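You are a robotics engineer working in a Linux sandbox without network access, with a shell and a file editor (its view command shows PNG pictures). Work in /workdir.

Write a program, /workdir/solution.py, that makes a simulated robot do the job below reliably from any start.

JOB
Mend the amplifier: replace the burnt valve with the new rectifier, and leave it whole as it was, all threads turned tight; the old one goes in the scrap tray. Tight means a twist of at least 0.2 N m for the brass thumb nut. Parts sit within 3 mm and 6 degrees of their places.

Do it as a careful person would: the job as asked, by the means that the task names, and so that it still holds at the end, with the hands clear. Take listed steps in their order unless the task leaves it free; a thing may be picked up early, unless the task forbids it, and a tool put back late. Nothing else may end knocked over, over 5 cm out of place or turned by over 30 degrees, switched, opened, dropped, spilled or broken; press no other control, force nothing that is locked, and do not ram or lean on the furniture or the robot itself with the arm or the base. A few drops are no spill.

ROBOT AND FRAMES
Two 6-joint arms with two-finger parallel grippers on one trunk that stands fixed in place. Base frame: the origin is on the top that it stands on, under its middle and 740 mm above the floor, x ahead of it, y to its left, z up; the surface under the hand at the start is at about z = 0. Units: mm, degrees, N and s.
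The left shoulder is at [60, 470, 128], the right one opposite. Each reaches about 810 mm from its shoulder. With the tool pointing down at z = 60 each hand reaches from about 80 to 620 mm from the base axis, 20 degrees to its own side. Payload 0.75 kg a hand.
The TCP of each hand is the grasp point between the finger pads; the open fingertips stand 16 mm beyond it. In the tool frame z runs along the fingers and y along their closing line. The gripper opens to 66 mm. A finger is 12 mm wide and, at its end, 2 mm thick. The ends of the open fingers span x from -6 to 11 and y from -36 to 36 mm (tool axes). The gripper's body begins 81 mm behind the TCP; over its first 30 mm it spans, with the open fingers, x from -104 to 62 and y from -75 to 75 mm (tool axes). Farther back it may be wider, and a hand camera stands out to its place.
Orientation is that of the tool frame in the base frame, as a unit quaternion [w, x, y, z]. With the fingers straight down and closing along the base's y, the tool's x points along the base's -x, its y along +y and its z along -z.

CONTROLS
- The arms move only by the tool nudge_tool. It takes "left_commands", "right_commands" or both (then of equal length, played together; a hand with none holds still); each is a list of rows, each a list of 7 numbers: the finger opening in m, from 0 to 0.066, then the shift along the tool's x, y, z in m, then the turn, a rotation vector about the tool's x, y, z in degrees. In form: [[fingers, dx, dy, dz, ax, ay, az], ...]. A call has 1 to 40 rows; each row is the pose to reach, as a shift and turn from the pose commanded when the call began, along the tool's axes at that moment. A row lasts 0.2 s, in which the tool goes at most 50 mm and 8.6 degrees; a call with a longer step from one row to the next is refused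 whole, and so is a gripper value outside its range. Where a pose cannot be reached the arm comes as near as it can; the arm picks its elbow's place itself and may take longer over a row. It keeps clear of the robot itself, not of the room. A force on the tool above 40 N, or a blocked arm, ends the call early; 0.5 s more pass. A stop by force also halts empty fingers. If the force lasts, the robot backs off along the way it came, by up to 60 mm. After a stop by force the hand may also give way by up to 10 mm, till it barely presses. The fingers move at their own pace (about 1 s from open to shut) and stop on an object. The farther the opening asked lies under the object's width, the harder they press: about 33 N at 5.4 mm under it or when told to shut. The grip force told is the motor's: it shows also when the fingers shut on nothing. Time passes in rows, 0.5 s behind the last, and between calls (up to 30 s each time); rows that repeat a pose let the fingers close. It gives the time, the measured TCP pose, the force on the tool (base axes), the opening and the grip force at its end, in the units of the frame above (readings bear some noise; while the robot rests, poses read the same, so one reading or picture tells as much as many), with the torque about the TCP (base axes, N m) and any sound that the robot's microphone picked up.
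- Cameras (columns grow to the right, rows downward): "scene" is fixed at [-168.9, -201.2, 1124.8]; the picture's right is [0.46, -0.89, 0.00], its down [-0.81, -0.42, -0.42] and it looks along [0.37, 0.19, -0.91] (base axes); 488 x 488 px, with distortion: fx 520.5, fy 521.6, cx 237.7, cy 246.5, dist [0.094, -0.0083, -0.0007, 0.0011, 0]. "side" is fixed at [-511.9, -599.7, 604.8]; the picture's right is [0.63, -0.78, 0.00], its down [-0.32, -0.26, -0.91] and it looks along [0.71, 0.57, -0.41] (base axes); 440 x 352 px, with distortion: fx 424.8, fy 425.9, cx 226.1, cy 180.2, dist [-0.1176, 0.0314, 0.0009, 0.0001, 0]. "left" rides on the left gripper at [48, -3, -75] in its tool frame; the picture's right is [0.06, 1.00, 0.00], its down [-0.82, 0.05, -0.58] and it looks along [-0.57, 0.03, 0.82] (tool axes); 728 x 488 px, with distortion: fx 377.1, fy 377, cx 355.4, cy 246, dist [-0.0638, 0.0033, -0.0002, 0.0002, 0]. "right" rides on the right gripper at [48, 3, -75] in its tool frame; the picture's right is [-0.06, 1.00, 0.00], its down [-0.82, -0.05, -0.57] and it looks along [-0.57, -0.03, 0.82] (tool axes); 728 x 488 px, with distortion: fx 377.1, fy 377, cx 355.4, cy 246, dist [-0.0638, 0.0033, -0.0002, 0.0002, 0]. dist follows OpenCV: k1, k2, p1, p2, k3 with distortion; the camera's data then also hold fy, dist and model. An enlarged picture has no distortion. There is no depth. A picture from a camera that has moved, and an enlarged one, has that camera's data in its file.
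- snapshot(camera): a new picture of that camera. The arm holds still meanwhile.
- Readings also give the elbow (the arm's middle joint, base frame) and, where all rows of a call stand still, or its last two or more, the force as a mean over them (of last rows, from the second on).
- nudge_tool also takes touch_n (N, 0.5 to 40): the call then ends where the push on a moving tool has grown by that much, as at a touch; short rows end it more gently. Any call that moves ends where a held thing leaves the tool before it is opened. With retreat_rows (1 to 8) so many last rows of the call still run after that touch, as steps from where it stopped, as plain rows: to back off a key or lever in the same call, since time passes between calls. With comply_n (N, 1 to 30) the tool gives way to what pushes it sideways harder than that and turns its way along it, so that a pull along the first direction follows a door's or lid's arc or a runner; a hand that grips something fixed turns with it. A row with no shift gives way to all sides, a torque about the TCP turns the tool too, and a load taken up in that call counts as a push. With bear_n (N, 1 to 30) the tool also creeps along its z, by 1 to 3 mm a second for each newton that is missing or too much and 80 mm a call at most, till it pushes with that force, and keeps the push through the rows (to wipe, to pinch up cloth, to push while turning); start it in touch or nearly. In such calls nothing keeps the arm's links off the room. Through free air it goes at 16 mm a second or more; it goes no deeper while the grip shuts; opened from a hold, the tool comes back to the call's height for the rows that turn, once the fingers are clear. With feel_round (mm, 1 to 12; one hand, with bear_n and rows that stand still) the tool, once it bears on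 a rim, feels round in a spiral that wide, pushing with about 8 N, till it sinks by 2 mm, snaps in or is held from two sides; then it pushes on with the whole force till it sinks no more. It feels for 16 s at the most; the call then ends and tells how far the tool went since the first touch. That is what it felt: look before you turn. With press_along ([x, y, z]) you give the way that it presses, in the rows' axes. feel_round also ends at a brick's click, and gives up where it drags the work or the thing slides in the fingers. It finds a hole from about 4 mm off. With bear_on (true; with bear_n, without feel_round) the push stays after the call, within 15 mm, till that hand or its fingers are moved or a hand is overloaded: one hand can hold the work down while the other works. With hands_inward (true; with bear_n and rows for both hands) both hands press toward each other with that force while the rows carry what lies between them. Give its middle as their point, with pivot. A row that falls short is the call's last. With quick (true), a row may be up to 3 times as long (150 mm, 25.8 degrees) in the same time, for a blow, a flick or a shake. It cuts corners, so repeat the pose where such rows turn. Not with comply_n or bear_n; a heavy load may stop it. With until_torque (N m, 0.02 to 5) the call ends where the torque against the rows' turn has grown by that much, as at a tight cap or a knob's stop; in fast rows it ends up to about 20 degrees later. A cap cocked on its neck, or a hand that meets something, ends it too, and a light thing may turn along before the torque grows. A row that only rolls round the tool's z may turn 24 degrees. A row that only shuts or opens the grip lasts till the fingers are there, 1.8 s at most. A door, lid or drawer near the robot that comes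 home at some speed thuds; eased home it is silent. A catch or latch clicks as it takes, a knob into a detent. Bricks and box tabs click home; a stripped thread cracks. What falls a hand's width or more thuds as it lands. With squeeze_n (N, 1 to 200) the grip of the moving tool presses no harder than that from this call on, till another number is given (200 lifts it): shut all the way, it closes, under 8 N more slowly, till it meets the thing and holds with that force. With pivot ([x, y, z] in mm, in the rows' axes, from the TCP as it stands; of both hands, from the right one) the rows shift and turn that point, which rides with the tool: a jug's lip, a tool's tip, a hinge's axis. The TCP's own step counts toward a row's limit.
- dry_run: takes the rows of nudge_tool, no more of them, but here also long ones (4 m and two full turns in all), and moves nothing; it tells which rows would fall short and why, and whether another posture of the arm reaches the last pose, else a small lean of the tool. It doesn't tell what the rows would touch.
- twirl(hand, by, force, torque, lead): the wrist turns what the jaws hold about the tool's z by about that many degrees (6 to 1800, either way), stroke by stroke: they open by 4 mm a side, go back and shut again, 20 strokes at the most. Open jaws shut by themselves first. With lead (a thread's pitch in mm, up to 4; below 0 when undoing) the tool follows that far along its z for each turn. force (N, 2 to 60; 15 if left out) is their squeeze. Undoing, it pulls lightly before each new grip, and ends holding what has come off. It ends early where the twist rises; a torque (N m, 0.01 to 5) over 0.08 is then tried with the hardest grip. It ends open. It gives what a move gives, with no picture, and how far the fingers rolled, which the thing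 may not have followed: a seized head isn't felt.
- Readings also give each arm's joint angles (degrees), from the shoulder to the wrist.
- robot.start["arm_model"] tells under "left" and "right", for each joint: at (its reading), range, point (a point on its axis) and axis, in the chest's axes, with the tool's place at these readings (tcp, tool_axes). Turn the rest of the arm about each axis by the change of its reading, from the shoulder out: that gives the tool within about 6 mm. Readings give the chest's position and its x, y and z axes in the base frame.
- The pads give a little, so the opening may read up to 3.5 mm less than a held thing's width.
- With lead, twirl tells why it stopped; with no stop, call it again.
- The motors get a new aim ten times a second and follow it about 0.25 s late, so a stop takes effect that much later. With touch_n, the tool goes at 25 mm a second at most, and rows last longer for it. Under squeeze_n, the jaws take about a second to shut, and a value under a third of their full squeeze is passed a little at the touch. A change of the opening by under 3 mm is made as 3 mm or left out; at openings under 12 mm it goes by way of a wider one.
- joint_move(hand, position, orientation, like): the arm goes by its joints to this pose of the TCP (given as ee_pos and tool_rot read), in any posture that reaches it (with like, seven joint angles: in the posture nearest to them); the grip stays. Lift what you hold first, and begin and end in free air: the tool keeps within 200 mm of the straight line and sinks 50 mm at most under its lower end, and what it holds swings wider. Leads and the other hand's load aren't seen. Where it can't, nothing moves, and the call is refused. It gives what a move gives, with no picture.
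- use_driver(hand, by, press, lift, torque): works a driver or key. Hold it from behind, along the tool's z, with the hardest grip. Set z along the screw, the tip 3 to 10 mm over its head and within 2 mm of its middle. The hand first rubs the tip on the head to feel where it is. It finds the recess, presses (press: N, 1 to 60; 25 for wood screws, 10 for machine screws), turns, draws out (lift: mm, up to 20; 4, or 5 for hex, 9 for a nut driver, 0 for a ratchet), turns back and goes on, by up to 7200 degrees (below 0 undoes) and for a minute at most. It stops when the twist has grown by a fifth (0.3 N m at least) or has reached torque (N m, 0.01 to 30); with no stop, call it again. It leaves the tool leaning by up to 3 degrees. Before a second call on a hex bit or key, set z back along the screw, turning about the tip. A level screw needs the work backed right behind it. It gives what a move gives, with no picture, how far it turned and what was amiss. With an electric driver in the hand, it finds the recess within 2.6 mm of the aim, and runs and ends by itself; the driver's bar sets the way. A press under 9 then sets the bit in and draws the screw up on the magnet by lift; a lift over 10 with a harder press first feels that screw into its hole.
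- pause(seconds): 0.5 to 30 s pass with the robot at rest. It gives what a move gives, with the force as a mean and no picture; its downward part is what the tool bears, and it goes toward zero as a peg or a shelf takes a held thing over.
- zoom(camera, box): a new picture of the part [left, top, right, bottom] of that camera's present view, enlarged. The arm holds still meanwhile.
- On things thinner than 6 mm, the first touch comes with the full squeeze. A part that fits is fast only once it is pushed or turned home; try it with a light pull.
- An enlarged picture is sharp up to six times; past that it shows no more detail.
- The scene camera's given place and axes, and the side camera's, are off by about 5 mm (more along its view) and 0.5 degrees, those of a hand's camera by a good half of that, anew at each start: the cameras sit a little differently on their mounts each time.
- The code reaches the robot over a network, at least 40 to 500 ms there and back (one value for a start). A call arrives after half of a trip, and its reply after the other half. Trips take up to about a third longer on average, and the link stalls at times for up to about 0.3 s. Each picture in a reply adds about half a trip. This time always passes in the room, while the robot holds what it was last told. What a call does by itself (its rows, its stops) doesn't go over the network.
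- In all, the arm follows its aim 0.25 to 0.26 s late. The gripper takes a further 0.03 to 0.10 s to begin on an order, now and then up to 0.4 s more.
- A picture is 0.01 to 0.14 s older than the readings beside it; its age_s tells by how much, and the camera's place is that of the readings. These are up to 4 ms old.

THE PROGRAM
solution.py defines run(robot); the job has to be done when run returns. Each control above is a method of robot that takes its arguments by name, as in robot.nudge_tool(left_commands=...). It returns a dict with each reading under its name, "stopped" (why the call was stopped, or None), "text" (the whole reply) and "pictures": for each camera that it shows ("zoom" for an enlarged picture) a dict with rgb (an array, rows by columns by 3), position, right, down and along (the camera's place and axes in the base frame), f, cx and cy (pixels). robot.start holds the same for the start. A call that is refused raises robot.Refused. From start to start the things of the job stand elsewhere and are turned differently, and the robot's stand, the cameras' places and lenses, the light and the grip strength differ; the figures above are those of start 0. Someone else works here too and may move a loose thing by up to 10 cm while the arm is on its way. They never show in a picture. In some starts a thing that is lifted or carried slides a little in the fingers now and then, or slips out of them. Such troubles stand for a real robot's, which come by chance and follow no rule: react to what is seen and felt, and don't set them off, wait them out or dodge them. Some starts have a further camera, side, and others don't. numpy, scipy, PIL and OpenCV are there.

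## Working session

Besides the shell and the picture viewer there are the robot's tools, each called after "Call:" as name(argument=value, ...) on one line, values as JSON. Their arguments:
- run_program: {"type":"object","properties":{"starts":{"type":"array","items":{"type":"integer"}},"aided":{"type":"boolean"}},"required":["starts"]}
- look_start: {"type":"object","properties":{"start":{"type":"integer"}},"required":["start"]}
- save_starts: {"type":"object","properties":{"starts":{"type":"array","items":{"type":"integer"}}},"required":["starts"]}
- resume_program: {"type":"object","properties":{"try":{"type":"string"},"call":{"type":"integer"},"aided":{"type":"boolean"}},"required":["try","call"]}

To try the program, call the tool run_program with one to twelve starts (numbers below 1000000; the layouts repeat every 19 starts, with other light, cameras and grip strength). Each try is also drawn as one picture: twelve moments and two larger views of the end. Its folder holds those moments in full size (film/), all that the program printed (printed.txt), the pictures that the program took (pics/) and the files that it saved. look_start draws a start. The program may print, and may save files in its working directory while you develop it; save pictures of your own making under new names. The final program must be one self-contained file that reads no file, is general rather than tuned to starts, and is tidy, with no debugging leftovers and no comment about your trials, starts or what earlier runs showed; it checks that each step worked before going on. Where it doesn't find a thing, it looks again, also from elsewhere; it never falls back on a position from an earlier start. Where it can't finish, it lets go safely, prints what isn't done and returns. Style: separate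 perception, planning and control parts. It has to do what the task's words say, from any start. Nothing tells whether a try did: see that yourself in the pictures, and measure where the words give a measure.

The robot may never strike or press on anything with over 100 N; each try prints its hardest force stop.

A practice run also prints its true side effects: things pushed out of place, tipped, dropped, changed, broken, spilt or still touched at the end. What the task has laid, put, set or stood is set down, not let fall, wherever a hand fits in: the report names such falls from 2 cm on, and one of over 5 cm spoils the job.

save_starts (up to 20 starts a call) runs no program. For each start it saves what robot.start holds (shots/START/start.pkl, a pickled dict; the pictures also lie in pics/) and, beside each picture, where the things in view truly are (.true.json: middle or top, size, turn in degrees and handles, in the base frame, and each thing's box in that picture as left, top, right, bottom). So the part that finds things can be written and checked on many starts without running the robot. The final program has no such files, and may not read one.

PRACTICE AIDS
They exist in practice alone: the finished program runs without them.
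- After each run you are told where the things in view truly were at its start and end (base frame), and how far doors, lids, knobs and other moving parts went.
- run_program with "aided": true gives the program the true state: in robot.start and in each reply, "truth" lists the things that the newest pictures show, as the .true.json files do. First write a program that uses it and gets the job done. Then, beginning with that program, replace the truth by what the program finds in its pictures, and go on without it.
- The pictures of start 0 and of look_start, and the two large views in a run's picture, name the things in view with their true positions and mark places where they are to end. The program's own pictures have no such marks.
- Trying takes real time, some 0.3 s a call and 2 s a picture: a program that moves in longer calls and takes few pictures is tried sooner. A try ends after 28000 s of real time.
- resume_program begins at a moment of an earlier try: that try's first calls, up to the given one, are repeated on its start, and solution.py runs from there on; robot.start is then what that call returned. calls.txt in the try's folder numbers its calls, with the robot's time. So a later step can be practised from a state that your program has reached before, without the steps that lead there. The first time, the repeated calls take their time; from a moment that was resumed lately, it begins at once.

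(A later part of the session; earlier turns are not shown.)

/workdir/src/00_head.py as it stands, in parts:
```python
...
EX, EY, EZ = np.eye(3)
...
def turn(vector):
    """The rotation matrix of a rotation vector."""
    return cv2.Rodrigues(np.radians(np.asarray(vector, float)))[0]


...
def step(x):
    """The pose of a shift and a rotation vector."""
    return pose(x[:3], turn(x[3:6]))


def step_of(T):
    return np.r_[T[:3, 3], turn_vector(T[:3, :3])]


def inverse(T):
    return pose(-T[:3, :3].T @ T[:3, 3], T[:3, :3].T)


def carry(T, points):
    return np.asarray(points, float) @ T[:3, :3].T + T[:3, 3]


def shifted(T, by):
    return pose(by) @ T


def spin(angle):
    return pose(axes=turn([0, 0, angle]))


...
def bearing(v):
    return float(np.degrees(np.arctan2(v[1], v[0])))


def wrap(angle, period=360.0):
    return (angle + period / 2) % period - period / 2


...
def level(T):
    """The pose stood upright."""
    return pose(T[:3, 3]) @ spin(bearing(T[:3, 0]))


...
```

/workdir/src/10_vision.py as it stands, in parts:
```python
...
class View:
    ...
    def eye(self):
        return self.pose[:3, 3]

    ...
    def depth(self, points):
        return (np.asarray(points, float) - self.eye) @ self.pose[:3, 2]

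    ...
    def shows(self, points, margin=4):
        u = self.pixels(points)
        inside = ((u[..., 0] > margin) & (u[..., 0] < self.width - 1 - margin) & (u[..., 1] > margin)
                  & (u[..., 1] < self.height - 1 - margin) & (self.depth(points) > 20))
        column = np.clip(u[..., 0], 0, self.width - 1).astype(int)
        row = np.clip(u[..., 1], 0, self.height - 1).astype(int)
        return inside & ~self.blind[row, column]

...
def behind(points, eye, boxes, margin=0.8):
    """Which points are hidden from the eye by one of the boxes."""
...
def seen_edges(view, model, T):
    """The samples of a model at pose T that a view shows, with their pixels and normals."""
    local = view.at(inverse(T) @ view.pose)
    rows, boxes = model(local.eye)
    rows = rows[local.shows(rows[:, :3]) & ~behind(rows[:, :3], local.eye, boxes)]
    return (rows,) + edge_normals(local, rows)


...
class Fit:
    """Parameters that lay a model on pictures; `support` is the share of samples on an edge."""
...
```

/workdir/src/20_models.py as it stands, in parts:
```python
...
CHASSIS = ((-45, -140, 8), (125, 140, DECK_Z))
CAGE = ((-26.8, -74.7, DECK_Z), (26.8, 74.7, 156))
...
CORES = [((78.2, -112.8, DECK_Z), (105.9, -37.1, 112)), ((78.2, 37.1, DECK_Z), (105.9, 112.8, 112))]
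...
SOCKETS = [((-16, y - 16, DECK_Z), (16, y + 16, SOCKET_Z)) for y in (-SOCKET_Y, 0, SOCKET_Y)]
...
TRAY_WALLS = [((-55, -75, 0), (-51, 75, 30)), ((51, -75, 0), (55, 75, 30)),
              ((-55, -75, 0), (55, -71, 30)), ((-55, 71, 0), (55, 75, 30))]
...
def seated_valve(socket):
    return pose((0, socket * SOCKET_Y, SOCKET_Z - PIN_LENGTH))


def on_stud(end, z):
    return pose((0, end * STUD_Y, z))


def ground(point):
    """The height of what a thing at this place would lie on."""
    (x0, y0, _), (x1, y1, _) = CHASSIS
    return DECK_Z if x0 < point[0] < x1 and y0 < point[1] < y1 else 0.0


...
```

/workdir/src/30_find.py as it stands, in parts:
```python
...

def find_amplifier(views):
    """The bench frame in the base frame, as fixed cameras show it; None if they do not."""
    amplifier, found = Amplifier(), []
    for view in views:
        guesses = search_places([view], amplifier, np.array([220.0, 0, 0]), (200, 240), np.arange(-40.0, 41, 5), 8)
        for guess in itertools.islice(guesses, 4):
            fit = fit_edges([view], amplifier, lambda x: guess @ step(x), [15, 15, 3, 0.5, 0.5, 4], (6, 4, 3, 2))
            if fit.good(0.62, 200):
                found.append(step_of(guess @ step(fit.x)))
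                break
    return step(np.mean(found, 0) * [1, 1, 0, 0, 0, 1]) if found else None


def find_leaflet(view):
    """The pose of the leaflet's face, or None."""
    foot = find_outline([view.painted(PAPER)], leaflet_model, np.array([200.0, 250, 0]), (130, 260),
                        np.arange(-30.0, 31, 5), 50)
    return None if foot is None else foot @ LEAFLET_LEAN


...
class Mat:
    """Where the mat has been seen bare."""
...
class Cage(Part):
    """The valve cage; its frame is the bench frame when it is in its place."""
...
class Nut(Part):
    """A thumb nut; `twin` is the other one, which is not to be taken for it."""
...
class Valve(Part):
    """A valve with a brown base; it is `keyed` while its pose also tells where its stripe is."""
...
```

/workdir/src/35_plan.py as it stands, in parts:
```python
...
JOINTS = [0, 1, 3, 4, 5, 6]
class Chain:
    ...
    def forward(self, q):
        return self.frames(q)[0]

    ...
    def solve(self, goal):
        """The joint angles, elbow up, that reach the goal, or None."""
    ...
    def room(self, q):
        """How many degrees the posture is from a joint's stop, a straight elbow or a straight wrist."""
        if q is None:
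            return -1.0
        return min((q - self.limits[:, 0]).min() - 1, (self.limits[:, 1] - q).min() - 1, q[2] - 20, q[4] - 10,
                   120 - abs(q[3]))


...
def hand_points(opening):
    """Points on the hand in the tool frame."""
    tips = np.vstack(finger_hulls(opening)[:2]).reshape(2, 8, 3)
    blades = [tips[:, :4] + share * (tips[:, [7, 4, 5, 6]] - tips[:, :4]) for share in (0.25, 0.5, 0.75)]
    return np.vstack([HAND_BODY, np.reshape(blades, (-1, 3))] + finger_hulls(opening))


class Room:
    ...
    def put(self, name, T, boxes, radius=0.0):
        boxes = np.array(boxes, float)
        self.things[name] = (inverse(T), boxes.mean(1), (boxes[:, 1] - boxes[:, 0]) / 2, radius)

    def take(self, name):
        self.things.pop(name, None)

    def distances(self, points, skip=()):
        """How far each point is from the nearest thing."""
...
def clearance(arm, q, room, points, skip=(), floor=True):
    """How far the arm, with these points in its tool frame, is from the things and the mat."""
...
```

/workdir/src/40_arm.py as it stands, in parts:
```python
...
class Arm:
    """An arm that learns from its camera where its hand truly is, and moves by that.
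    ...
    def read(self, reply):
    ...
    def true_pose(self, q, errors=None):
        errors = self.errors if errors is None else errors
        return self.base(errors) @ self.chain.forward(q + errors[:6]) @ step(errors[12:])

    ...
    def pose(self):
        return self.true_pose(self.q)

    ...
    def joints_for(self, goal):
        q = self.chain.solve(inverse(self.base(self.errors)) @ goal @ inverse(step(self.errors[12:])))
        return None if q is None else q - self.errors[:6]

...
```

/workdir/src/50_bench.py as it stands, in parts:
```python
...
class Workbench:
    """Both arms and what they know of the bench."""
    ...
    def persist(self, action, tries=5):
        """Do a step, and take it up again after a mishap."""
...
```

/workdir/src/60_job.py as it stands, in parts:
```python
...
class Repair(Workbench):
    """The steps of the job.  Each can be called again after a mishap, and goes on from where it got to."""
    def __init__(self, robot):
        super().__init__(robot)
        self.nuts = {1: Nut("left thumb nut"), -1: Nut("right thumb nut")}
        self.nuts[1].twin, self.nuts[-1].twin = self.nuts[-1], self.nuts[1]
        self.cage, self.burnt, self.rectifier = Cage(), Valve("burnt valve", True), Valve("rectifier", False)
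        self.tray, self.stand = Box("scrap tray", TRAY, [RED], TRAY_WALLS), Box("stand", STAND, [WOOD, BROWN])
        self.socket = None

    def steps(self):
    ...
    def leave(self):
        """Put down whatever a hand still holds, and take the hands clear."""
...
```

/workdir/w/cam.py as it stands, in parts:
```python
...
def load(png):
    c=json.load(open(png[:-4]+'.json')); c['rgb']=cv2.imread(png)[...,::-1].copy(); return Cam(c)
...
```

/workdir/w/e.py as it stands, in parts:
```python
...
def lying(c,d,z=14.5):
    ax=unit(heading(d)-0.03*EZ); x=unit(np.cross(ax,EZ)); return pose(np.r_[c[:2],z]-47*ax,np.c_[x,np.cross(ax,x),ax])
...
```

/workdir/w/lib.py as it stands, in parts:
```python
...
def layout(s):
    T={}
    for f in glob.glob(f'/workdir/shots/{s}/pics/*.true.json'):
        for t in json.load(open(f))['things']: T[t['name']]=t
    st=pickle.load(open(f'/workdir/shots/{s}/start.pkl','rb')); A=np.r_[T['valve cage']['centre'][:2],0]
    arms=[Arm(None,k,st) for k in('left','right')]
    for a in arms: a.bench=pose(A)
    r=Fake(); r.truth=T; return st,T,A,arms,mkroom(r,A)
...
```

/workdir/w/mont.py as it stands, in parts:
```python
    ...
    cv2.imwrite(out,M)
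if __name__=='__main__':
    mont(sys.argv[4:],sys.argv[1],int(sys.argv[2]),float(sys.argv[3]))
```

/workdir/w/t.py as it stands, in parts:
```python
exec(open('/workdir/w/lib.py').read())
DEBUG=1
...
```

```bash
cd /workdir && sed -n 290,560p src/60_job.py; cat w/dev.py w/lib.py
```

```text
        if not fit.good(0.5, 100):
            raise Trouble("the left camera does not make out the cage")
        right.held = inverse(right.pose) @ T
        return np.linalg.norm(difference(T, guess)[:2])

    def lower_cage(self):
        """Lower the held cage over the valves, until its flanges lie on the deck."""
        arm = self.right

        def settle(z, dx=0.0, dy=0.0, within=0.4):
            arm.settle(shifted(inverse(arm.held), (dx, dy, z)), carry(arm.held, DECK_Z * EZ), within, 0.3)

        self.check_hold(arm, self.sight(arm))
        self.watch_cage()
        settle(CAGE_LIFT, within=1.5)
        arm.move(shifted(inverse(arm.held), 20 * EZ), pace=8.0)
        for dx, dy in ((0, 0), (0, 0), (0, 2), (0, -2), (2, 0), (-2, 0)):
            for _ in range(3):
                settle(18, dx, dy)
                if self.watch_cage() < 0.8:
                    break
            settle(17, dx, dy)
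            if arm.touch_down(shifted(inverse(arm.held), (dx, dy, 0)), 12, 7) < 3:
                return
            arm.relax()
            arm.move(shifted(inverse(arm.held), 20 * EZ), pace=5.0)
        raise Trouble("the cage does not go over its studs")

    def put_cage_on(self):
        arm, cage = self.right, self.cage
        if arm.load is None:
            self.alone(arm)
            self.take_cage()
        self.lift_cage()
        self.check_hold(arm, self.sight(arm))
        self.room.put("room for the cage", np.eye(4), [((-85, -135, 0), (85, 135, 450))])
        watch = look_pose(self.left, self.room, (0, STUD_Y, 90), 300, -55, 60)
        self.room.take("room for the cage")
        self.travel(self.left, needed(watch, "place to watch the cage from"), OPEN)
        self.sight(self.left, True)
        self.travel(arm, shifted(inverse(arm.held), (CAGE_LIFT + 3) * EZ))
        self.lower_cage()
        self.let_go(arm, OPEN, np.eye(4))
        arm.move(backed(arm.pose, 50), pace=12.0)
        self.rest(self.left)
        self.amplifier.cage = np.eye(4)
        self.travel(arm, needed(look_pose(arm, self.room, (0, -60, 70), 280, 70), "place to look from"))
        self.check_cage(arm)

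    def check_cage(self, arm):
        """See that the cage lies flat in its place, and note how it sits on its studs."""
        self.sight(arm)
        view, bare = arm.last_view.at(arm.pose @ arm.mount), Amplifier()
        bare.cage, bare.nuts = None, {}
        whole = view.at(view.pose)
        view.hide(self.cage.points, 8)
        if not arm.sight(bare, view) or not self.spot(self.cage, whole.at(arm.pose @ arm.mount)):
            self.amplifier.cage = None
            raise Trouble("the cage is not seen in its place")
        ends = [(0, end * STUD_Y, DECK_Z) for end in (-1, 1)]
        if abs(carry(self.cage.pose, ends) - ends).max() > 3.5:
            self.amplifier.cage = None
            raise Trouble("the cage does not lie flat in its place")
        self.amplifier.cage = shifted(level(self.cage.pose), -self.cage.pose[2, 3] * EZ)

    # ---- the valves

    @property
    def seat(self):
        return seated_valve(self.socket)

    def in_socket(self, valve):
        return valve.upright and np.linalg.norm(valve.pose[:3, 3] - self.seat[:3, 3]) < 9

    def take_standing(self, arm, valve):
        """Take an upright valve from above, with the grip that will suit it in the socket."""
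        def plan():
            grip = socket_grip(arm, self.room, self.seat, valve)
            return valve.pose @ needed(grip, f"grip for the {valve.name}"), 42

        grip = self.approach(arm, valve, plan, 50)
        if not valve.upright or not (valve.keyed or valve.burnt):
            raise Trouble(f"the {valve.name} has been moved")
        self.close_in(arm, grip, 42)
        arm.settle(grip, within=0.5)
        self.grasp(arm, valve, gently=True)

    def take_lying(self, arm, valve, for_standing):
        def plan():
            grip = lying_grip(arm, self.room, valve, for_standing) if for_standing else None
            return needed(grip or lying_grip(arm, self.room, valve, False), f"grip for the {valve.name}")

        grip = self.approach(arm, valve, plan, 50)
        self.close_in(arm, grip, 28)
        self.grasp(arm, valve)
        arm.move(shifted(arm.pose, 40 * EZ), pace=10.0)
        self.check_hold(arm, arm.look())

    def pull_out(self, arm):
        start = arm.pose
        for force in range(8, 40, 2):
            rise = arm.place[2] - start[2, 3]
            if rise > PIN_LENGTH + 2:
                arm.relax()
                arm.move(shifted(start, 32 * EZ), pace=10.0)
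                return
            arm.strain(shifted(start, rise * EZ), force, 0.6)
        self.let_go(arm, 36, self.seat)
        raise Trouble("the burnt valve does not come out")

    def scrap_burnt_valve(self):
        arm, valve, tray = self.alone(self.right), self.burnt, self.tray
        if self.socket is None:
            view = self.look_at(arm, (0, 0, 90), 240, 0, True)
            self.socket = needed(find_burnt_socket(view), "burnt valve")
            self.note(valve, self.seat)
            self.amplifier.valves.remove(self.socket)
            self.note_valves()
        if arm.load is None:
            if valve.lost:
                self.search(arm, valve)
            if self.in_tray(valve):
                return
            plugged = self.in_socket(valve)
            self.take_standing(arm, valve) if valve.upright else self.take_lying(arm, valve, False)
            if plugged:
                self.pull_out(arm)
                arm.move(needed(socket_porch(arm, self.room, self.seat @ inverse(arm.held)), "way out"))
        if tray.lost or not self.spot(tray, self.look_at(arm, tray.middle, 300)):
            self.search(arm, tray)
        self.lay_down(arm, [(tray.middle, bearing(tray.pose[:3, 1]) + half) for half in (0, 180)], TRAY_FLOOR)
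        view = self.sight(arm)
        if not self.spot(valve, view) or not self.spot(tray, view) or not self.in_tray(valve):
            raise Trouble("the burnt valve is not seen in the scrap tray")

    def in_tray(self, valve):
        x, y, z = carry(inverse(self.tray.pose), valve.middle)
        return abs(x) < 42 and abs(y) < 62 and z < 28

    def find_stripe(self, arm, valve):
        """Look at a standing valve from several sides, until its stripe shows."""
        place, points = valve.pose[:3, 3], hand_points(OPEN)
        for swing in (0, 120, -120, 60, -60, 180):
            facing = bearing(place - arm.shoulder) + swing
            goal = hand_pose(place + 125 * EZ - 50 * heading(facing), facing)
            if ease(arm, [goal], self.room, points) < 0.3:
                continue
            self.travel(arm, goal, OPEN)
            if not self.spot(valve, self.sight(arm)) or not valve.upright:
                raise Trouble("the rectifier does not stand where it was set down")
            view = arm.look_closely(carry(valve.pose, 40 * EZ), 50)
            T, _ = refit([view], valve_model, level(valve.pose), [2, 2, 2, 0, 0, 0], 12, 3)
            stripe = stripe_bearing(view, T)
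            if stripe is not None:
                self.note(valve, T @ spin(stripe + 180))
                valve.keyed = True
                return
        raise Trouble("the rectifier's stripe is not seen")

    def plug_in(self, arm):
        """Carry the held rectifier over its socket, find the holes with its pins and push it home."""
        def seated(dx=0.0, dy=0.0, twist=0.0):
            return shifted(self.seat, (dx, dy, 0)) @ spin(twist) @ inverse(arm.held)

        def height():
            return (arm.pose @ arm.held)[2, 3] - self.seat[2, 3]

        if np.linalg.norm((arm.pose @ arm.held - self.seat)[:2, 3]) > 10:
            self.travel(arm, needed(socket_porch(arm, self.room, seated()), "way to the socket"))
            self.check_hold(arm, self.sight(arm))
        arm.move(shifted(seated(), 28 * EZ), pace=12.0)
        for offset in ((0, 0, 0), (0, 0, 0), (0, 0, 7), (0, 0, -7), (1.2, 0, 0), (-1.2, 0, 0), (0, 1.2, 0), (0, -1.2, 0)):
            arm.settle(shifted(seated(*offset), 20 * EZ), arm.held[:3, 3], 0.8)
            self.check_hold(arm, self.sight(arm, True), (45 * EZ, 45))
            arm.settle(shifted(seated(*offset), 17 * EZ), arm.held[:3, 3])
            arm.touch_down(seated(*offset), 13, -6, 12)
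            for force in range(9, 37, 3):
                arm.strain(shifted(seated(*offset), (height() - 1) * EZ), -force)
                if height() < 3 or (force >= 15 and height() > 10.5):
                    break
            if height() < 3:
                arm.strain(seated(*offset), -force - 3)
                return
            arm.relax()
            arm.move(shifted(arm.pose, (22 - height()) * EZ), pace=5.0)
        self.rectifier.keyed = False
        raise Trouble("the rectifier does not go into its socket")

    def put_rectifier_in(self):
        valve = self.rectifier
        for _ in range(14):
            arm = next((arm for arm in self.arms if arm.load is valve), None)
            if arm is None:
                arm = self.alone(min(self.arms, key=lambda arm: np.linalg.norm(valve.middle - arm.shoulder + 60 * EY)))
                if valve.lost:
                    self.search(arm, valve)
                elif self.in_socket(valve) and valve.pose[2, 3] < self.seat[2, 3] + 3.5:
                    self.amplifier.valves.add(self.socket)
                    self.room.take(valve.name)
                    return self.note_valves()
                elif not valve.upright:
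                    self.take_lying(arm, valve, True)
                elif not valve.keyed:
                    self.find_stripe(arm, valve)
                else:
                    self.take_standing(arm, valve)
                    arm.move(shifted(arm.pose, 25 * EZ), pace=10.0)
            elif valve.keyed:
                self.plug_in(arm)
                self.let_go(arm, 36)
                arm.move(shifted(arm.pose, 50 * EZ), pace=10.0)
                self.spot(valve, self.look_at(arm, self.seat[:3, 3] + 30 * EZ, 200, -20, True))
            else:
                self.stand_up(arm)
        raise Trouble("the rectifier is not in its socket")

    def stand_up(self, arm):
        """Stand the held rectifier on its pins; if this grip does not allow it, lay it where another will."""
        place = standing_place(arm, self.room, self.mat)
        if place is not None:
            return self.set_down(arm, place, 60, 70)
        spots = mat_spots(self.room, self.mat, arm.shoulder, 450, 70)
        spots = sorted(spots, key=lambda spot: abs(np.linalg.norm((spot - arm.shoulder)[:2]) - 350))[:12]
        self.lay_down(arm, [(spot, bearing(arm.shoulder - spot) + swing) for swing in (0, 45, -45) for spot in spots], 0.0)
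        self.spot(self.rectifier, self.sight(arm))

    # ---- the end

    def leave(self):
        """Put down whatever a hand still holds, and take the hands clear."""
        for arm in self.arms:
            with contextlib.suppress(Trouble):
                if arm.load is self.cage:
                    self.take_cage_off()
                elif isinstance(arm.load, Nut):
                    self.take_nut_off(arm)
                elif arm.load is not None:
                    arm.load.keyed = False
                    self.stand_up(arm)
            with contextlib.suppress(Trouble):
                self.rest(arm)


def run(robot):
    repair = Repair(robot)
    steps = repair.steps()
    for number, (_, action) in enumerate(steps):
        try:
            repair.persist(action)
        except Trouble as trouble:
            print(f"Stopped: {trouble}. Not done: {'; '.join(name for name, _ in steps[number:])}.")
            break
    repair.leave()

# ---------------- dev harness
import pickle, base64, zlib, time
np.set_printoptions(precision=2,suppress=True,linewidth=170)
class Spy:
    def __init__(s,robot): s.r=robot; s.start=robot.start; s.Refused=robot.Refused; s.n=0; s.pics=0; s.truth={}; s.clock=0; s.note(robot.start)
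    def note(s,r):
        for t in r.get('truth') or []:
            n=t['name']
            if n=='brass thumb nut': n='nut%+d'%(1 if t['centre'][1]>s.mid() else -1)
            s.truth[n]=t
        s.clock=r.get('clock',s.clock); s.last=r
    def mid(s): return s.truth['valve stand']['centre'][1]-230 if 'valve stand' in s.truth else 10
    def __getattr__(s,name):
        if name.startswith('__'): raise AttributeError(name)
        def call(**kw):
            r=getattr(s.r,name)(**kw); s.n+=1; s.pics+=name in('snapshot','zoom'); s.note(r); return r
        return call
class _P(pickle.Pickler):
    def persistent_id(s,o): return 'robot' if isinstance(o,Spy) else None
    def reducer_override(s,o):
        if isinstance(o,View):
            d=dict(o.__dict__); d['image']=None; d['blind']=None; return (_mk,('View',),d)
        if type(o).__module__==View.__module__ and not isinstance(o,type) and type(o).__name__ in globals(): return (_mk_,(type(o).__name__,),o.__dict__)
        return NotImplemented
def _mk(n): return object.__new__(globals()[n])
_mk_=_mk
def _enc(o,memo):
    if isinstance(o,Spy): return ('@robot',)
    if type(o).__name__ in globals() and hasattr(o,'__dict__') and not isinstance(o,type):
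        if id(o) in memo: return ('@ref',id(o))
        memo[id(o)]=1; d=dict(o.__dict__)
        if isinstance(o,View): d['image']=None; d['blind']=None
        return ('@obj',id(o),type(o).__name__,_enc(d,memo))
    if isinstance(o,dict): return {k:_enc(v,memo) for k,v in o.items()}
    if isinstance(o,list): return [_enc(v,memo) for v in o]
    if isinstance(o,tuple): return ('@tuple',[_enc(v,memo) for v in o])
    return o
def _dec(o,robot,memo):
    if isinstance(o,tuple):
        if o[0]=='@robot': return robot
        if o[0]=='@ref': return memo[o[1]]
        if o[0]=='@tuple': return tuple(_dec(v,robot,memo) for v in o[1])
        x=memo[o[1]]=_mk(o[2]); x.__dict__.update(_dec(o[3],robot,memo)); return x
    if isinstance(o,dict): return {k:_dec(v,robot,memo) for k,v in o.items()}
    if isinstance(o,list): return [_dec(v,robot,memo) for v in o]
    return o
def save(name,obj,robot):
    pickle.dump((robot.n,robot.truth,_enc(obj,{})),open(name+'.pkl','wb')); print('SAVED',name,'call',robot.n,'clock',robot.clock)
def restore(robot):
    n,t,o=pickle.loads(zlib.decompress(base64.b64decode(STATE))); robot.n=n; robot.truth={**t,**robot.truth}; return _dec(o,robot,{})
def show(a,tag=''):
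    T=a.pose; print('%4d'%a.robot.n,tag,a.side[0],T[:3,3],'z',(T[:2,2]*57.3).round(1),'face %.1f'%bearing(-T[:3,0]),'F',a.force,'T',a.torque,'w',a.width,'gf',a.grip_force,a.stopped or '')
def extra(a): return [l for l in a.text.split('\n') if not l.startswith(('left_','right_','chest','clock','left joints','right joints'))]
def tr(robot,name):
    t=robot.truth.get(name); return None if t is None else (t['centre'],t['yaw'],t['tilt'],t['foot_top_z'])
def fixed_zoom(robot,cam,P,half,start):
    v=View({**start[cam],'rgb':np.zeros(start[cam]['shape'],np.uint8)}); u=v.pixels(P); h=half*v.focal[0]/v.depth(P); hh=np.array([h*v.width/v.height,h]); u=np.clip(u,hh,[v.width,v.height]-hh)
    return robot.zoom(camera=cam,box=[int(x) for x in np.r_[u-hh,u+hh]])
def cams(robot): return {k:{**{a:b for a,b in p.items() if a!='rgb'},'shape':p['rgb'].shape} for k,p in robot.start['pictures'].items()}
import glob,sys,pickle,json,os,time
src=''.join(open(f).read() for f in sorted(glob.glob('/workdir/src/*.py')))+open('/workdir/w/dev.py').read()
exec(compile(src,'src','exec'),globals())
def load_state(f):
    n,t,o=pickle.load(open(f,'rb')); return _dec(o,None,{})
def load_pic(f):
    f=f[:-4] if f.endswith('.png') else f
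    d=json.load(open(f+'.json')); d['rgb']=cv2.imread(f+'.png')[:,:,::-1]; return d
def draw(view,model,T,im=None,col=(255,0,255),k=1):
    im=np.ascontiguousarray(view.image.astype(np.uint8)[:,:,::-1]) if im is None else im
    rows,px,n=seen_edges(view,model,T)
    for p in px: cv2.circle(im,(int(p[0]*16),int(p[1]*16)),int(14*k),col,-1,cv2.LINE_AA,4)
    return im
sys.path.insert(0,'/workdir/w'); from mont import mont
exec(open('/workdir/w/steps.py').read())
class Fake: pass
def layout(s):
    T={}
    for f in glob.glob(f'/workdir/shots/{s}/pics/*.true.json'):
        for t in json.load(open(f))['things']: T[t['name']]=t
    st=pickle.load(open(f'/workdir/shots/{s}/start.pkl','rb')); A=np.r_[T['valve cage']['centre'][:2],0]
    arms=[Arm(None,k,st) for k in('left','right')]
    for a in arms: a.bench=pose(A)
    r=Fake(); r.truth=T; return st,T,A,arms,mkroom(r,A)
def logged(run):
    L=pickle.load(open(f'/workdir/runs/{run}/log.pkl','rb')); fs=sorted([f for f in glob.glob(f'/workdir/runs/{run}/pics/*.png') if not f.split('/')[-1].startswith('000_')],key=lambda f:int(f.split('/')[-1].split('_')[0]))
    pos=[np.array(json.load(open(f[:-4]+'.json'))['f']) for f in fs]
    off=max(range(-1,4),key=lambda o:sum(0<=l[1]+o<len(fs) and (('zoom' in fs[l[1]+o])==('zoom' in l[0])) for l in L)+.1*o)
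    out=[]
    for l in L:
        f=fs[l[1]+off]
        v=View(load_pic(f)).at(inverse(l[3])@l[2]); raw=v.at(l[2])
        for h in finger_hulls(max(l[4],0)): v.hide(h,5*v.focal[0]/377)
        v=v.at(l[2]); v.raw=raw; v.hand=l[3]; v.tag=l[0]; v.more=l[5:]; v.file=f; out.append(v)
    return out
```

```bash
cd /workdir && cat > w/lint.py <<'EOF'
import ast,builtins,sys,glob,re
src=''.join(open(f).read() for f in sorted(glob.glob('/workdir/src/*.py')))
import symtable
g={}; exec(compile(src,'s','exec'),g)
def walk(t):
    for s in t.get_symbols():
        if s.is_global() and s.is_referenced() and s.get_name() not in g and not hasattr(builtins,s.get_name()): print('undefined',s.get_name(),'in',t.get_name(),t.get_lineno())
        if t.get_type()=='function' and s.is_local() and s.is_assigned() and not s.is_referenced() and not s.is_parameter() and s.get_name()!='_' and not any(s.get_name() in [x.get_name() for x in c.get_symbols()] for c in t.get_children()): print('unused local',s.get_name(),'in',t.get_name(),t.get_lineno())
    for c in t.get_children(): walk(c)
walk(symtable.symtable(src,'s','exec'))
tree=ast.parse(src)
names=[n.name for n in ast.walk(tree) if isinstance(n,(ast.FunctionDef,ast.ClassDef))]+[k for k in g if k.isupper()]
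for n in set(names):
    if len(re.findall(r'\b'+n+r'\b',src))<2 and not n.startswith('__') and n!='run': print('unused',n)
attrs={n.attr for n in ast.walk(tree) if isinstance(n,ast.Attribute) and isinstance(n.value,ast.Name) and n.value.id in('self','arm','left','right','other','part','valve','nut','cage','tray','view') }
defd=set(names)|{n.attr for n in ast.walk(tree) if isinstance(n,ast.Attribute) and isinstance(n.ctx,ast.Store)}
print('attrs never defined',attrs-defd)
for i,l in enumerate(src.split('\n')):
    if len(l)>120: print('long',i+1,len(l),l.strip()[:50])
EOF
python3 w/lint.py; cat w/steps.py | head -60; python3 -c "
import json;print(json.dumps(json.load(open('/workdir/shots/0/pics/000_scene.true.json')))[:2500])"
```

```text
undefined y in top 0
undefined box in top 0
unused local T in misses 383
unused local twist in search_camera_turn 421
unused local side in valve_model 566
unused local toward in valve_skin 656
unused local tips in hand_points 914
unused local place in clear 969
unused local place in nut_grip 1080
unused local facing in rate 1179
unused local back in camera_slopes 1349
unused local last in send 1398
unused local cage in put_cage_on 2036
attrs never defined set()
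long 813 121 return slopes.score(pixels, normals, rows[:, 9]) +
long 958 122 count = 6 * max(np.linalg.norm(steps[:, :3], axis=
long 1162 123 options.append((0.06 * rank + 0.01 * abs(along - 6
long 2179 122 for offset in ((0, 0, 0), (0, 0, 0), (0, 0, 7), (0
long 2231 123 self.lay_down(arm, [(spot, bearing(arm.shoulder - 
def mkroom(robot,A):
    room=Room(); B=pose(-A); T=robot.truth
    room.put('amp',np.eye(4),[CHASSIS,CAPACITOR]+CORES+BELLS)
    room.put('cage',np.eye(4),[CAGE]+FLANGES)
    room.put('mast foot',B,[((0,0,0),(0,0,100))],50)
    room.put('mast',B@pose((0,0,90),turn([0,-16,0])),[((0,0,0),(0,0,700))],25)
    for e in(1,-1):
        room.put('plate%d'%e,B@pose((60,e*470,0)),[((0,0,0),(0,0,18))],110)
        room.put('drum%d'%e,B@pose((60,e*470,0)),[((0,0,0),(0,0,175))],72)
        room.put('box%d'%e,B@pose((60,e*470,0)),[((-205,-60,0),(0,60,60))])
    t=T['leaflet']; room.put('leaflet',B@pose(np.array(t['centre'])*[1,1,0])@spin(t['yaw']+90)@pose((-96,0,0),turn([0,28,0])),[((0,-210,0),(120,210,300))])
    room.put('tray',B@pose(np.array(T['scrap tray']['centre'])*[1,1,0]),[((-55,-75,0),(55,75,30))])
    room.put('stand',B@pose(np.array(T['valve stand']['centre'])*[1,1,0]),[((-35,-35,0),(35,35,18))])
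    return room
def travel(a,T,room,load=None,opening=None):
    pts=hand_points(max(a.width,opening or 0))
    if load is not None: pts=np.vstack([pts,load])
    t=time.time(); p=find_way(a,T,room,pts); t=time.time()-t
    if p is None: raise Trouble('no way')
    print('   way',len(p),'%.1fs'%t); return a.follow(p,opening)
def rollrows(a,seq,**kw): a.command([[0,0,dz,0,0,r] for w,r,dz in seq],[w for w,r,dz in seq],**kw)
def unscrew(a,amp,robot):
    e=a.end; f=-90*e; z=NUT_SEAT_Z
    T=hand_pose([0,e*112,z+19.5],f-15)
    a.move(shifted(T,[0,0,18]),opening=36); a.settle(shifted(T,[0,0,18]),within=0.8); a.move(T,pace=5)
    for k in range(20):
        T=hand_pose([0,e*112,z+19.5],f-15)
        d=difference(T,a.pose)
        if abs(d[:3]).max()>1.6 or abs(d[5])>3: a.settle(T,within=1.0,twist=2)
        show(a,'open')
        s=[(19,0,0),(19,-15,0),(19,-30,0),(19,-30,0),(31,-30,0),(31,-15,0),(31,0,0)]
        rollrows(a,s*5+s[:4]); z0=a.place[2]; show(a,'strokes'); z=min(z+0.5,59.3)
        rollrows(a,[(19,0,-10)]*2); rise=a.place[2]-z0; print('   pull',k,'rise %.1f'%rise,a.force,a.width,a.stopped)
        if rise>3 and a.force[2]>-8.5: return z0-z
        rollrows(a,[(19,0,10),(19,0,10),(31,0,10),(31,15,10),(31,30,10)])
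def put_down(a,T,opening,press=4):
    a.move(shifted(T,[0,0,12]),pace=15); a.move(shifted(T,[0,0,-press]),pace=3); show(a,'down'); a.grip(opening); show(a,'let go'); a.move(shifted(a.pose,[0,0,45]),pace=15)
STIFF=np.array([43.0,265.0,227.0,10.4,37.1,10.4])
def give(a,q,F):
    J=a.chain.motion(q)[1][:3]; return np.degrees(np.degrees(J.T@np.array(F,float))/1000/STIFF)
def load6(robot):
    A,amp,arms,C,room,rest=restore(robot)
    for a in arms: a.read(robot.start)
    return A,amp,arms,C,room,rest
def lying(c,d,z=14.5):
    ax=unit(heading(d)-0.03*EZ); x=unit(np.cross(ax,EZ)); return pose(np.r_[c[:2],z]-47*ax,np.c_[x,np.cross(ax,x),ax])
def load7(robot):
    A,amp,arms,C,room,rest=restore(robot)
    for a in arms:
        a.read(robot.start)
        if not hasattr(a,'rated_mount'):
            a.read(robot.pause(seconds=1)); a.rated_mount=inverse(a.read_pose)@View(a.picture()).pose
    return A,amp,arms,C,room,rest
LOG=[]
def log(tag,a,v,*more):
    LOG.append((tag,a.robot.pics,v.pose,a.pose,a.width)+more); pickle.dump(LOG,open('log.pkl','wb')); return v
def fit_held(a,v,model,held,spread,reaches=(20,12,8,5,3,2)):
    H=a.pose; v=v.at(v.pose); v.blind=v.blind&False; f=fit_edges([v],model,lambda x:H@step(x)@held,spread,reaches); print('   held fit',f.x,'%.2f'%f.support,f.count,np.sqrt(np.diag(f.cov))); return step(f.x)@held
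def sight(a,amp):
    e=a.pose; v=a.sight(amp); print('   sight',v is not None,'%.2f'%a.last_fit.support,a.last_fit.count,difference(a.pose,e)); return a.last_view.at(a.pose@a.mount)
{"time_s": 0.0, "things": [{"name": "valve cage", "centre": [165.0, -40.0, 103.0], "size": [254.0, 54.0, 106.0], "yaw": -90.0, "tilt": 0, "foot_top_z": [50.0, 156.0], "box": [189, 255, 300, 331]}, {"name": "output valve", "centre": [165.0, 6.0, 99.0], "size": [30.0, 30.0, 94.0], "yaw": -90.0, "tilt": 0, "foot_top_z": [52.0, 146.0], "box": [220, 286, 227, 294]}, {"name": "output valve", "centre": [165.0, -86.0, 99.0], "size": [30.0, 30.0, 94.0], "yaw": -90.0, "tilt": 0, "foot_top_z": [52.0, 146.0], "box": [256, 304, 267, 313]}, {"name": "rectifier", "centre": [88.0, 211.0, 14.0], "size": [30.0, 30.0, 94.0], "yaw": -136.0, "tilt": 93, "foot_top_z": [-8.0, 37.0], "box": [109, 273, 150, 296]}, {"name": "brass thumb nut", "centre": [165.0, 72.0, 60.0], "size": [26.0, 26.0, 13.0], "yaw": -90.0, "tilt": 0, "foot_top_z": [53.0, 66.0], "box": [192, 269, 204, 282]}, {"name": "brass thumb nut", "centre": [165.0, -152.0, 60.0], "size": [26.0, 26.0, 13.0], "yaw": -90.0, "tilt": 0, "foot_top_z": [53.0, 66.0], "box": [285, 314, 297, 326]}, {"name": "burnt valve", "centre": [165.0, -40.0, 99.0], "size": [30.0, 30.0, 94.0], "yaw": -90.0, "tilt": 0, "foot_top_z": [52.0, 146.0], "box": [239, 296, 247, 304]}, {"name": "amp scrap", "top": [265.0, -320.0, 4.0], "size": [144.0, 104.0], "yaw": -90.0}, {"name": "scrap tray", "centre": [265.0, -320.0, 15.0], "size": [150.0, 110.0, 30.0], "yaw": -90.0, "tilt": 0, "foot_top_z": [0.0, 30.0], "box": [337, 284, 423, 361]}, {"name": "leaflet", "centre": [402.0, 215.0, 133.0], "size": [420.0, 193.0, 265.0], "yaw": -90.0, "tilt": 0, "foot_top_z": [0.0, 265.0], "box": [102, 57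, 291, 246]}, {"name": "amplifier chassis", "centre": [205.0, -40.0, 56.0], "size": [280.0, 170.0, 112.0], "yaw": -90.0, "tilt": 0, "foot_top_z": [0.0, 112.0], "box": [177, 226, 326, 351]}, {"name": "valve stand", "centre": [235.0, 190.0, 9.0], "size": [70.0, 70.0, 18.0], "yaw": -90.0, "tilt": 0, "foot_top_z": [0.0, 18.0], "box": [150, 219, 191, 257]}, {"name": "valve socket carton", "centre": [515.0, -500.0, 40.0], "size": [160.0, 110.0, 80.0], "yaw": -94.0, "tilt": 0, "foot_top_z": [0.0, 80.0], "box": [449, 256, 474, 277]}, {"name": "mixed part carton", "centre": [505.0, 760.0, 50.0], "size": [200.0, 130.0, 100.0], "yaw": -93.0, "tilt": 0, "foot_top_z": [0.0, 100.0], "box": [-18, 27, 84, 106]}]}
```

```bash
cd /workdir && python3 - <<'EOF'
import json,glob
for s in range(19):
    T={}
    for f in glob.glob(f'/workdir/shots/{s}/pics/*.true.json'):
        for t in json.load(open(f))['things']: T[t['name']]=t
    print(s,T['valve cage']['centre'][:2],[(n[:14],t['centre'],t['size'],t['yaw']) for n,t in T.items() if n not in('valve cage','output valve','rectifier','brass thumb nut','burnt valve','amp scrap','scrap tray','leaflet','amplifier chassis','valve stand')])
import pickle
st=pickle.load(open('shots/0/start.pkl','rb')); print(st.keys()); print({k:v for k,v in st['pictures']['left'].items() if k!='rgb'})
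EOF
```

```text
0 [165.0, -40.0] [('valve socket c', [515.0, -500.0, 40.0], [160.0, 110.0, 80.0], -94.0), ('mixed part car', [505.0, 760.0, 50.0], [200.0, 130.0, 100.0], -93.0)]
1 [115.0, 60.0] [('valve socket c', [465.0, -400.0, 40.0], [160.0, 110.0, 80.0], -94.0)]
2 [115.0, 10.0] [('valve socket c', [465.0, -450.0, 40.0], [160.0, 110.0, 80.0], -94.0)]
3 [165.0, 60.0] []
4 [115.0, -40.0] [('valve socket c', [465.0, -500.0, 40.0], [160.0, 110.0, 80.0], -94.0), ('mixed part car', [455.0, 760.0, 50.0], [200.0, 130.0, 100.0], -93.0)]
5 [165.0, 60.0] []
6 [165.0, 60.0] []
7 [215.0, 60.0] []
8 [115.0, 60.0] []
9 [115.0, 60.0] []
10 [115.0, 60.0] [('valve socket c', [465.0, -400.0, 40.0], [160.0, 110.0, 80.0], -94.0), ('packing slip c', [460.0, -730.0, 25.0], [160.0, 120.0, 50.0], -86.0)]
11 [115.0, 60.0] [('valve socket c', [465.0, -400.0, 40.0], [160.0, 110.0, 80.0], -94.0), ('packing slip c', [460.0, -730.0, 25.0], [160.0, 120.0, 50.0], -86.0)]
12 [115.0, 60.0] []
13 [115.0, 60.0] []
14 [115.0, 10.0] [('valve socket c', [465.0, -450.0, 40.0], [160.0, 110.0, 80.0], -94.0), ('mixed part car', [455.0, 810.0, 50.0], [200.0, 130.0, 100.0], -93.0)]
15 [215.0, 60.0] []
16 [115.0, 60.0] [('valve socket c', [465.0, -400.0, 40.0], [160.0, 110.0, 80.0], -94.0), ('packing slip c', [460.0, -730.0, 25.0], [160.0, 120.0, 50.0], -86.0)]
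17 [115.0, 60.0] [('valve socket c', [465.0, -400.0, 40.0], [160.0, 110.0, 80.0], -94.0), ('packing slip c', [460.0, -730.0, 25.0], [160.0, 120.0, 50.0], -86.0)]
18 [115.0, 60.0] [('valve socket c', [465.0, -400.0, 40.0], [160.0, 110.0, 80.0], -94.0), ('packing slip c', [460.0, -730.0, 25.0], [160.0, 120.0, 50.0], -86.0)]
dict_keys(['stopped', 'text', 'clock', 'left_ee_pos', 'left_tool_rot', 'left_force', 'left_ft_torque', 'left_grip_width', 'left_gripper_force', 'left_joint angles', 'left_elbow', 'right_ee_pos', 'right_tool_rot', 'right_force', 'right_ft_torque', 'right_grip_width', 'right_gripper_force', 'right_joint angles', 'right_elbow', 'chest position', 'chest axes', 'pictures', 'arm_model'])
{'position': array([253.4, 468.9, 399.6]), 'right': array([-5.920e-02,  9.982e-01,  1.000e-04]), 'down': array([0.8269, 0.049 , 0.5602]), 'along': array([ 0.5592,  0.0333, -0.8283]), 'f': 377.1, 'cx': 355.4, 'cy': 246.0, 'fy': 377.0, 'dist': array([-0.0638,  0.0033, -0.0002,  0.0002,  0.    ]), 'model': 'radial', 'age_s': 0.035}
```

```bash
cd /workdir && cat > w/fake.py <<'EOF'
# kinematic stand-in for the simulator: checks flow and plans, not perception
exec(open('/workdir/w/lib.py').read())
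import traceback
class FRobot:
    class Refused(Exception): pass
    def __init__(s,L,seed=None):
        s.start,T,s.A,arms,s.room=layout(L); s.B=pose(s.A); s.rng=np.random.default_rng(seed or 0); s.seed=seed
        s.room.take('cage'); s.room.take('tray'); s.room.put('tray',pose((100,-280,0)),TRAY_WALLS)
        s.room.put('carton',pose((350,-460,0)),[((-60,-85,0),(60,85,80))]); s.room.put('carton2',pose((340,800,0)),[((-70,-105,0),(70,105,100))])
        s.room.put('valves',np.eye(4),[((0,y,52),(0,y,146)) for y in(-46,46)],14.9); s.room.put('sock',np.eye(4),SOCKETS)
        s.arms={a.side:a for a in arms}; s.w={'left':66.,'right':66.}; s.hold={'left':None,'right':None}
        for a in arms: a.q=a.chain.solve(a.read_pose)
        r=T['rectifier']; c=np.array(r['centre'])-s.A
        s.leaf=pose((np.array(T['leaflet']['centre'])-s.A)*[1,1,0])@spin(T['leaflet']['yaw']+90)@pose((-96,0,0),turn([0,28,0]))
        s.P={'rectifier':lying(c,r['yaw']-90+4)@spin(s.rng.uniform(0,360)),'burnt valve':seated_valve(0),'valve cage':np.eye(4),'left thumb nut':on_stud(1,53),'right thumb nut':on_stud(-1,53),'scrap tray':pose((100,-280,0)),'stand':pose((70,230,0))}
        s.parts={p.name:p for p in(Valve('rectifier',0),Valve('burnt valve',1),Cage(),Nut('left thumb nut'),Nut('right thumb nut'))}
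        s.n=s.pics=0; s.t=0; s.hits=[]; s.thread={'left thumb nut':True,'right thumb nut':True}; s.events=[]
    def reply(s,stopped=None):
        r={'stopped':stopped,'text':''}; s.n+=1
        for k,a in s.arms.items():
            T=a.chain.forward(a.q); x,y,z,w=Rotation.from_matrix(T[:3,:3]).as_quat(); q=np.zeros(7); q[JOINTS]=a.q
            r.update({k+'_ee_pos':T[:3,3],k+'_tool_rot':[w,x,y,z],k+'_joint angles':q,k+'_force':[0,0,0],k+'_ft_torque':[0,0,0],k+'_grip_width':s.w[k],k+'_gripper_force':0})
        return r
    def pause(s,seconds): s.t+=seconds; return s.reply()
    def snapshot(s,camera,name=None):
        s.pics+=1; s.n+=1; a=s.arms[camera]; C=a.chain.forward(a.q)@a.rated_mount; p=dict(s.start['pictures'][camera]); p.update(position=C[:3,3],right=C[:3,0],down=C[:3,1],along=C[:3,2]); return {'pictures':{name or camera:p}}
    def zoom(s,camera,box): return s.snapshot(camera,'zoom')
    def drop(s,k):
        n,held=s.hold[k]; s.hold[k]=None; T=s.P[n]
        if 'nut' in n:
            if s.thread[n]: return
            e=1 if T[1,3]>0 else -1
            if np.linalg.norm(T[:2,3]-[0,e*112])<3 and T[2,3]<63: s.P[n]=on_stud(e,59); s.thread[n]=True
            else: s.P[n]=pose(np.r_[T[:2,3],ground(T[:3,3])])
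        elif n=='valve cage': s.P[n]=shifted(level(T),(ground(T[:3,3])-50-T[2,3])*EZ)
        elif T[2,2]>.98 and np.linalg.norm(T[:2,3])<3: s.P[n]=shifted(level(T),(52-T[2,3])*EZ)
        elif T[2,2]>.98 and T[2,3]<5: s.P[n]=shifted(level(T),-T[2,3]*EZ)
        else: c=carry(T,47*EZ); s.P[n]=lying(c,bearing(T[:3,2]),14.5+ground(c)+4*(abs(c[0]-100)<50 and abs(c[1]+280)<70))
    def nudge_tool(s,left_commands=None,right_commands=None,until_torque=None,squeeze_n=None):
        k='left' if left_commands else 'right'; rows=np.array(left_commands or right_commands); a=s.arms[k]; T0=a.chain.forward(a.q); assert 1<=len(rows)<=40
        last=np.eye(4); s.t+=.2*len(rows)+.8
        for r in rows:
            X=step(np.r_[r[1:4]*1000,r[4:]]); d=step_of(inverse(last)@X); last=X
            if np.linalg.norm(d[:3])>50 or np.linalg.norm(d[3:])>(24 if np.linalg.norm(d[:5])<1e-6 else 8.6): raise s.Refused('step %s'%d)
        last=np.eye(4)
        for r in rows:
            X=step(np.r_[r[1:4]*1000,r[4:]]); d=step_of(inverse(last)@X); last=X
            q=a.chain.solve(T0@X)
            if q is None or a.chain.room(q)<-4: s.hits.append((s.n,k,'limit',q)); continue
            H=a.true_pose(q); h=s.hold[k]; w=r[0]*1000
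            if h:
                n=h[0]
                if 'nut' in n and s.thread[n]:
                    z=s.P[n][2,3]-d[5]/360*.95; s.P[n][2,3]=min(max(z,53),59.05)
                    if z<53 and until_torque: return s.reply('stopped: the torque grew')
                    if d[2]<-2:
                        if z>59: s.thread[n]=False
                        else: return s.reply()
                else:
                    T=H@h[1]; f=ground(T[:3,3]); low=f-50 if n=='valve cage' else (59 if 'nut' in n and abs(abs(T[1,3])-112)<4 and f else 52 if f and 'nut' not in n else f)
                    if T[2,2]>.98 and T[2,3]<low: q=a.joints_for(shifted(H,(low-T[2,3])*EZ)); H=a.true_pose(q)
                    s.P[n]=H@h[1]
            a.q=q
            if h and w>s.parts[h[0]].width: s.drop(k)
            elif not h:
                for n,p in s.parts.items():
                    g=carry(inverse(s.P[n]),H[:3,3]); top=p.points[:,2].max()
                    if w<p.width<=s.w[k] and np.linalg.norm(g[:2])<10 and (20<g[2]<top+10 if 'nut' not in n else 10<g[2]<26): s.hold[k]=(n,inverse(H)@s.P[n]); break
            s.w[k]=s.parts[s.hold[k][0]].width if s.hold[k] else w
            pts=hand_points(s.w[k]); room=copy.copy(s.room); room.things=dict(room.things)
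            for n,p in s.parts.items():
                if np.linalg.norm(carry(s.P[n],p.points.mean(0))-H[:3,3])>70 and n not in[x[0] for x in s.hold.values() if x]: room.put(n,s.P[n],p.boxes,p.radius)
            o=s.arms['left' if k=='right' else 'right']; room.put('other',o.pose,[((-104,-75,-200),(62,75,16))])
            if clearance(a,q,room,pts)<=0:
                s.hits.append((s.n,k,[n for n in room.things if clearance(a,q,room,pts,[m for m in room.things if m!=n],False)<=0],H[:3,3].round()))
            if s.hold[k] and s.hold[k][0]!='valve cage':
                lp=carry(s.P[s.hold[k][0]],s.parts[s.hold[k][0]].points)
                bad=[n for n in room.things if n not in('sock','amp','tray') and room.distances(lp,[m for m in room.things if m!=n]).min()<=0]
                if bad: s.hits.append((s.n,k,'load',bad,H[:3,3].round()))
            elif s.hold[k]:
                lp=carry(shifted(s.P['valve cage'],EZ),s.parts['valve cage'].points)
                bad=[n for n in room.things if n not in('sock','valves') and room.distances(lp,[m for m in room.things if m!=n]).min()<=0]
                if bad: s.hits.append((s.n,k,'load',bad,H[:3,3].round()))
        return s.reply()
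def patch(R):
    G=globals()
    G['find_amplifier']=lambda views:R.B; G['find_leaflet']=lambda v:R.leaf; G['find_burnt_socket']=lambda v:0
    G['PLAY']=np.zeros(6)+1e-6
    Arm.calibrate_mount=lambda s,p:True
    Arm.sight=lambda s,m,v:len(seen_edges(v,m,np.eye(4))[0])>80
    def find(s,v):
        T=R.P[s.name]; pts=carry(T,s.points); amp=[((-44,-139,0),(124,139,49.5))]+CORES
        return (level(T) if 'nut' in s.name else T if s.name!='rectifier' or s.keyed else T@spin(77)).copy() if (v.shows(pts)&~behind(pts,v.eye,amp)).mean()>(.6 if s.name!='valve cage' else .3) and v.depth(pts).mean()<560 else None
    for c in(Box,Cage,Nut,Valve): c.find=find
    Mat.add=lambda s,v:s.views.append(v)
    def bare(s,points):
        P=np.reshape(points,(-1,3)); seen=np.zeros(len(P),bool)
        for v in s.views: seen|=v.shows(P)&~behind(P,v.eye,[CHASSIS,CAGE]+CORES)
        return (seen&(R.room.distances(P)>3)&(P[:,0]+R.A[0]>-205)&(P[:,0]+R.A[0]<520)).reshape(np.shape(points)[:-1])
    Mat.bare=bare
    def check_hold(s,arm,view,closely=None): arm.held=inverse(arm.pose)@R.P[arm.load.name] if not(isinstance(arm.load,Valve) and not arm.load.keyed) else arm.held; return True
    Workbench.check_hold=check_hold
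    def refit(views,model,guess,*a):
        if model is nut_model: return R.P['left thumb nut' if guess[1,3]>0 else 'right thumb nut'].copy(),Fit(0,0,1,200)
        if model is cage_model: return R.P['valve cage'].copy(),Fit(0,0,(views[0].shows(carry(R.P['valve cage'],(0,112,53))))*1.,200)
        return guess,Fit(0,0,1,200)
    G['refit']=refit
    def sb(v,T):
        b=bearing(carry(inverse(T)@R.P['rectifier'],(-15,0,20))); return b if abs(wrap(b-bearing(carry(inverse(T),v.eye))))<62 else None
    G['stripe_bearing']=sb
def go(L,seed=None,hook=None):
    R=FRobot(L,seed); patch(R); rep=Repair(R); out=[]
    rec=Workbench.recover
    def recover(s): e=sys.exc_info(); out.append('TROUBLE %s @%s'%(e[1],'>'.join(f.name for f in traceback.extract_tb(e[2])[2:]))); rec(s)
    rep.recover=lambda:recover(rep)
    for i,(name,act) in enumerate(rep.steps()):
        t=time.process_time(); n,p,tt=R.n,R.pics,R.t
        if hook: hook(i,R,rep,out)
        try: rep.persist(act)
        except Trouble as e: out.append('FAILED '+name); break
        out.append('%d:%dc/%dp/%.0fs/%.0fcpu'%(i,R.n-n,R.pics-p,R.t-tt,time.process_time()-t))
        if i==4: out.append(str([R.P[n][:2,3].round().tolist() for n in('left thumb nut','right thumb nut','valve cage')]))
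    rep.leave()
    ok=[abs(R.P['left thumb nut']-on_stud(1,53)).max()<.1,abs(R.P['right thumb nut']-on_stud(-1,53)).max()<.1,abs(R.P['valve cage']-np.eye(4)).max()<1,abs(R.P['rectifier']-seated_valve(0)).max()<1,np.linalg.norm(carry(R.P['burnt valve'],47*EZ)[:2]-R.P['scrap tray'][:2,3])<30]
    print(L,seed,'OK' if all(ok) else ok,' '.join(out)); hs={}
    for h in R.hits: hs.setdefault(str(h[:-1]),h[-1])
    for h in list(hs.items())[:8]: print('    HIT',*h)
    sys.stdout.flush(); return R,rep
if __name__=='__main__':
    for L in map(int,sys.argv[1:]): go(L)
EOF
export OMP_NUM_THREADS=1; time python3 w/fake.py 0 2>&1 | tail -20
```

```text
0 None [np.False_, np.False_, np.True_, np.False_, np.False_] 0:2c/0p/3s/0cpu 1:17c/9p/21s/2cpu 2:45c/5p/156s/12cpu 3:46c/5p/160s/11cpu TROUBLE the fingers have missed the valve cage @take_cage>grasp TROUBLE the fingers have missed the valve cage @take_cage>grasp TROUBLE the fingers have missed the valve cage @take_cage>grasp TROUBLE the fingers have missed the valve cage @take_cage>grasp TROUBLE the fingers have missed the valve cage @take_cage>grasp FAILED take the cage off
    HIT (26, 'left', ['valve cage']) [  0. 112.  73.]
    HIT (27, 'left', ['valve cage']) [  0. 112.  73.]
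    HIT (27, 'left', 'load', ['valve cage']) [  0. 112.  73.]
    HIT (28, 'left', ['valve cage']) [  0. 112.  73.]
    HIT (29, 'left', ['valve cage']) [  0. 112.  73.]
    HIT (30, 'left', ['valve cage']) [  0. 112.  73.]
    HIT (31, 'left', ['valve cage']) [  0. 112.  73.]
    HIT (32, 'left', ['valve cage']) [  0. 112.  73.]
real	0m27.744s
user	0m27.325s
sys	0m0.364s
```

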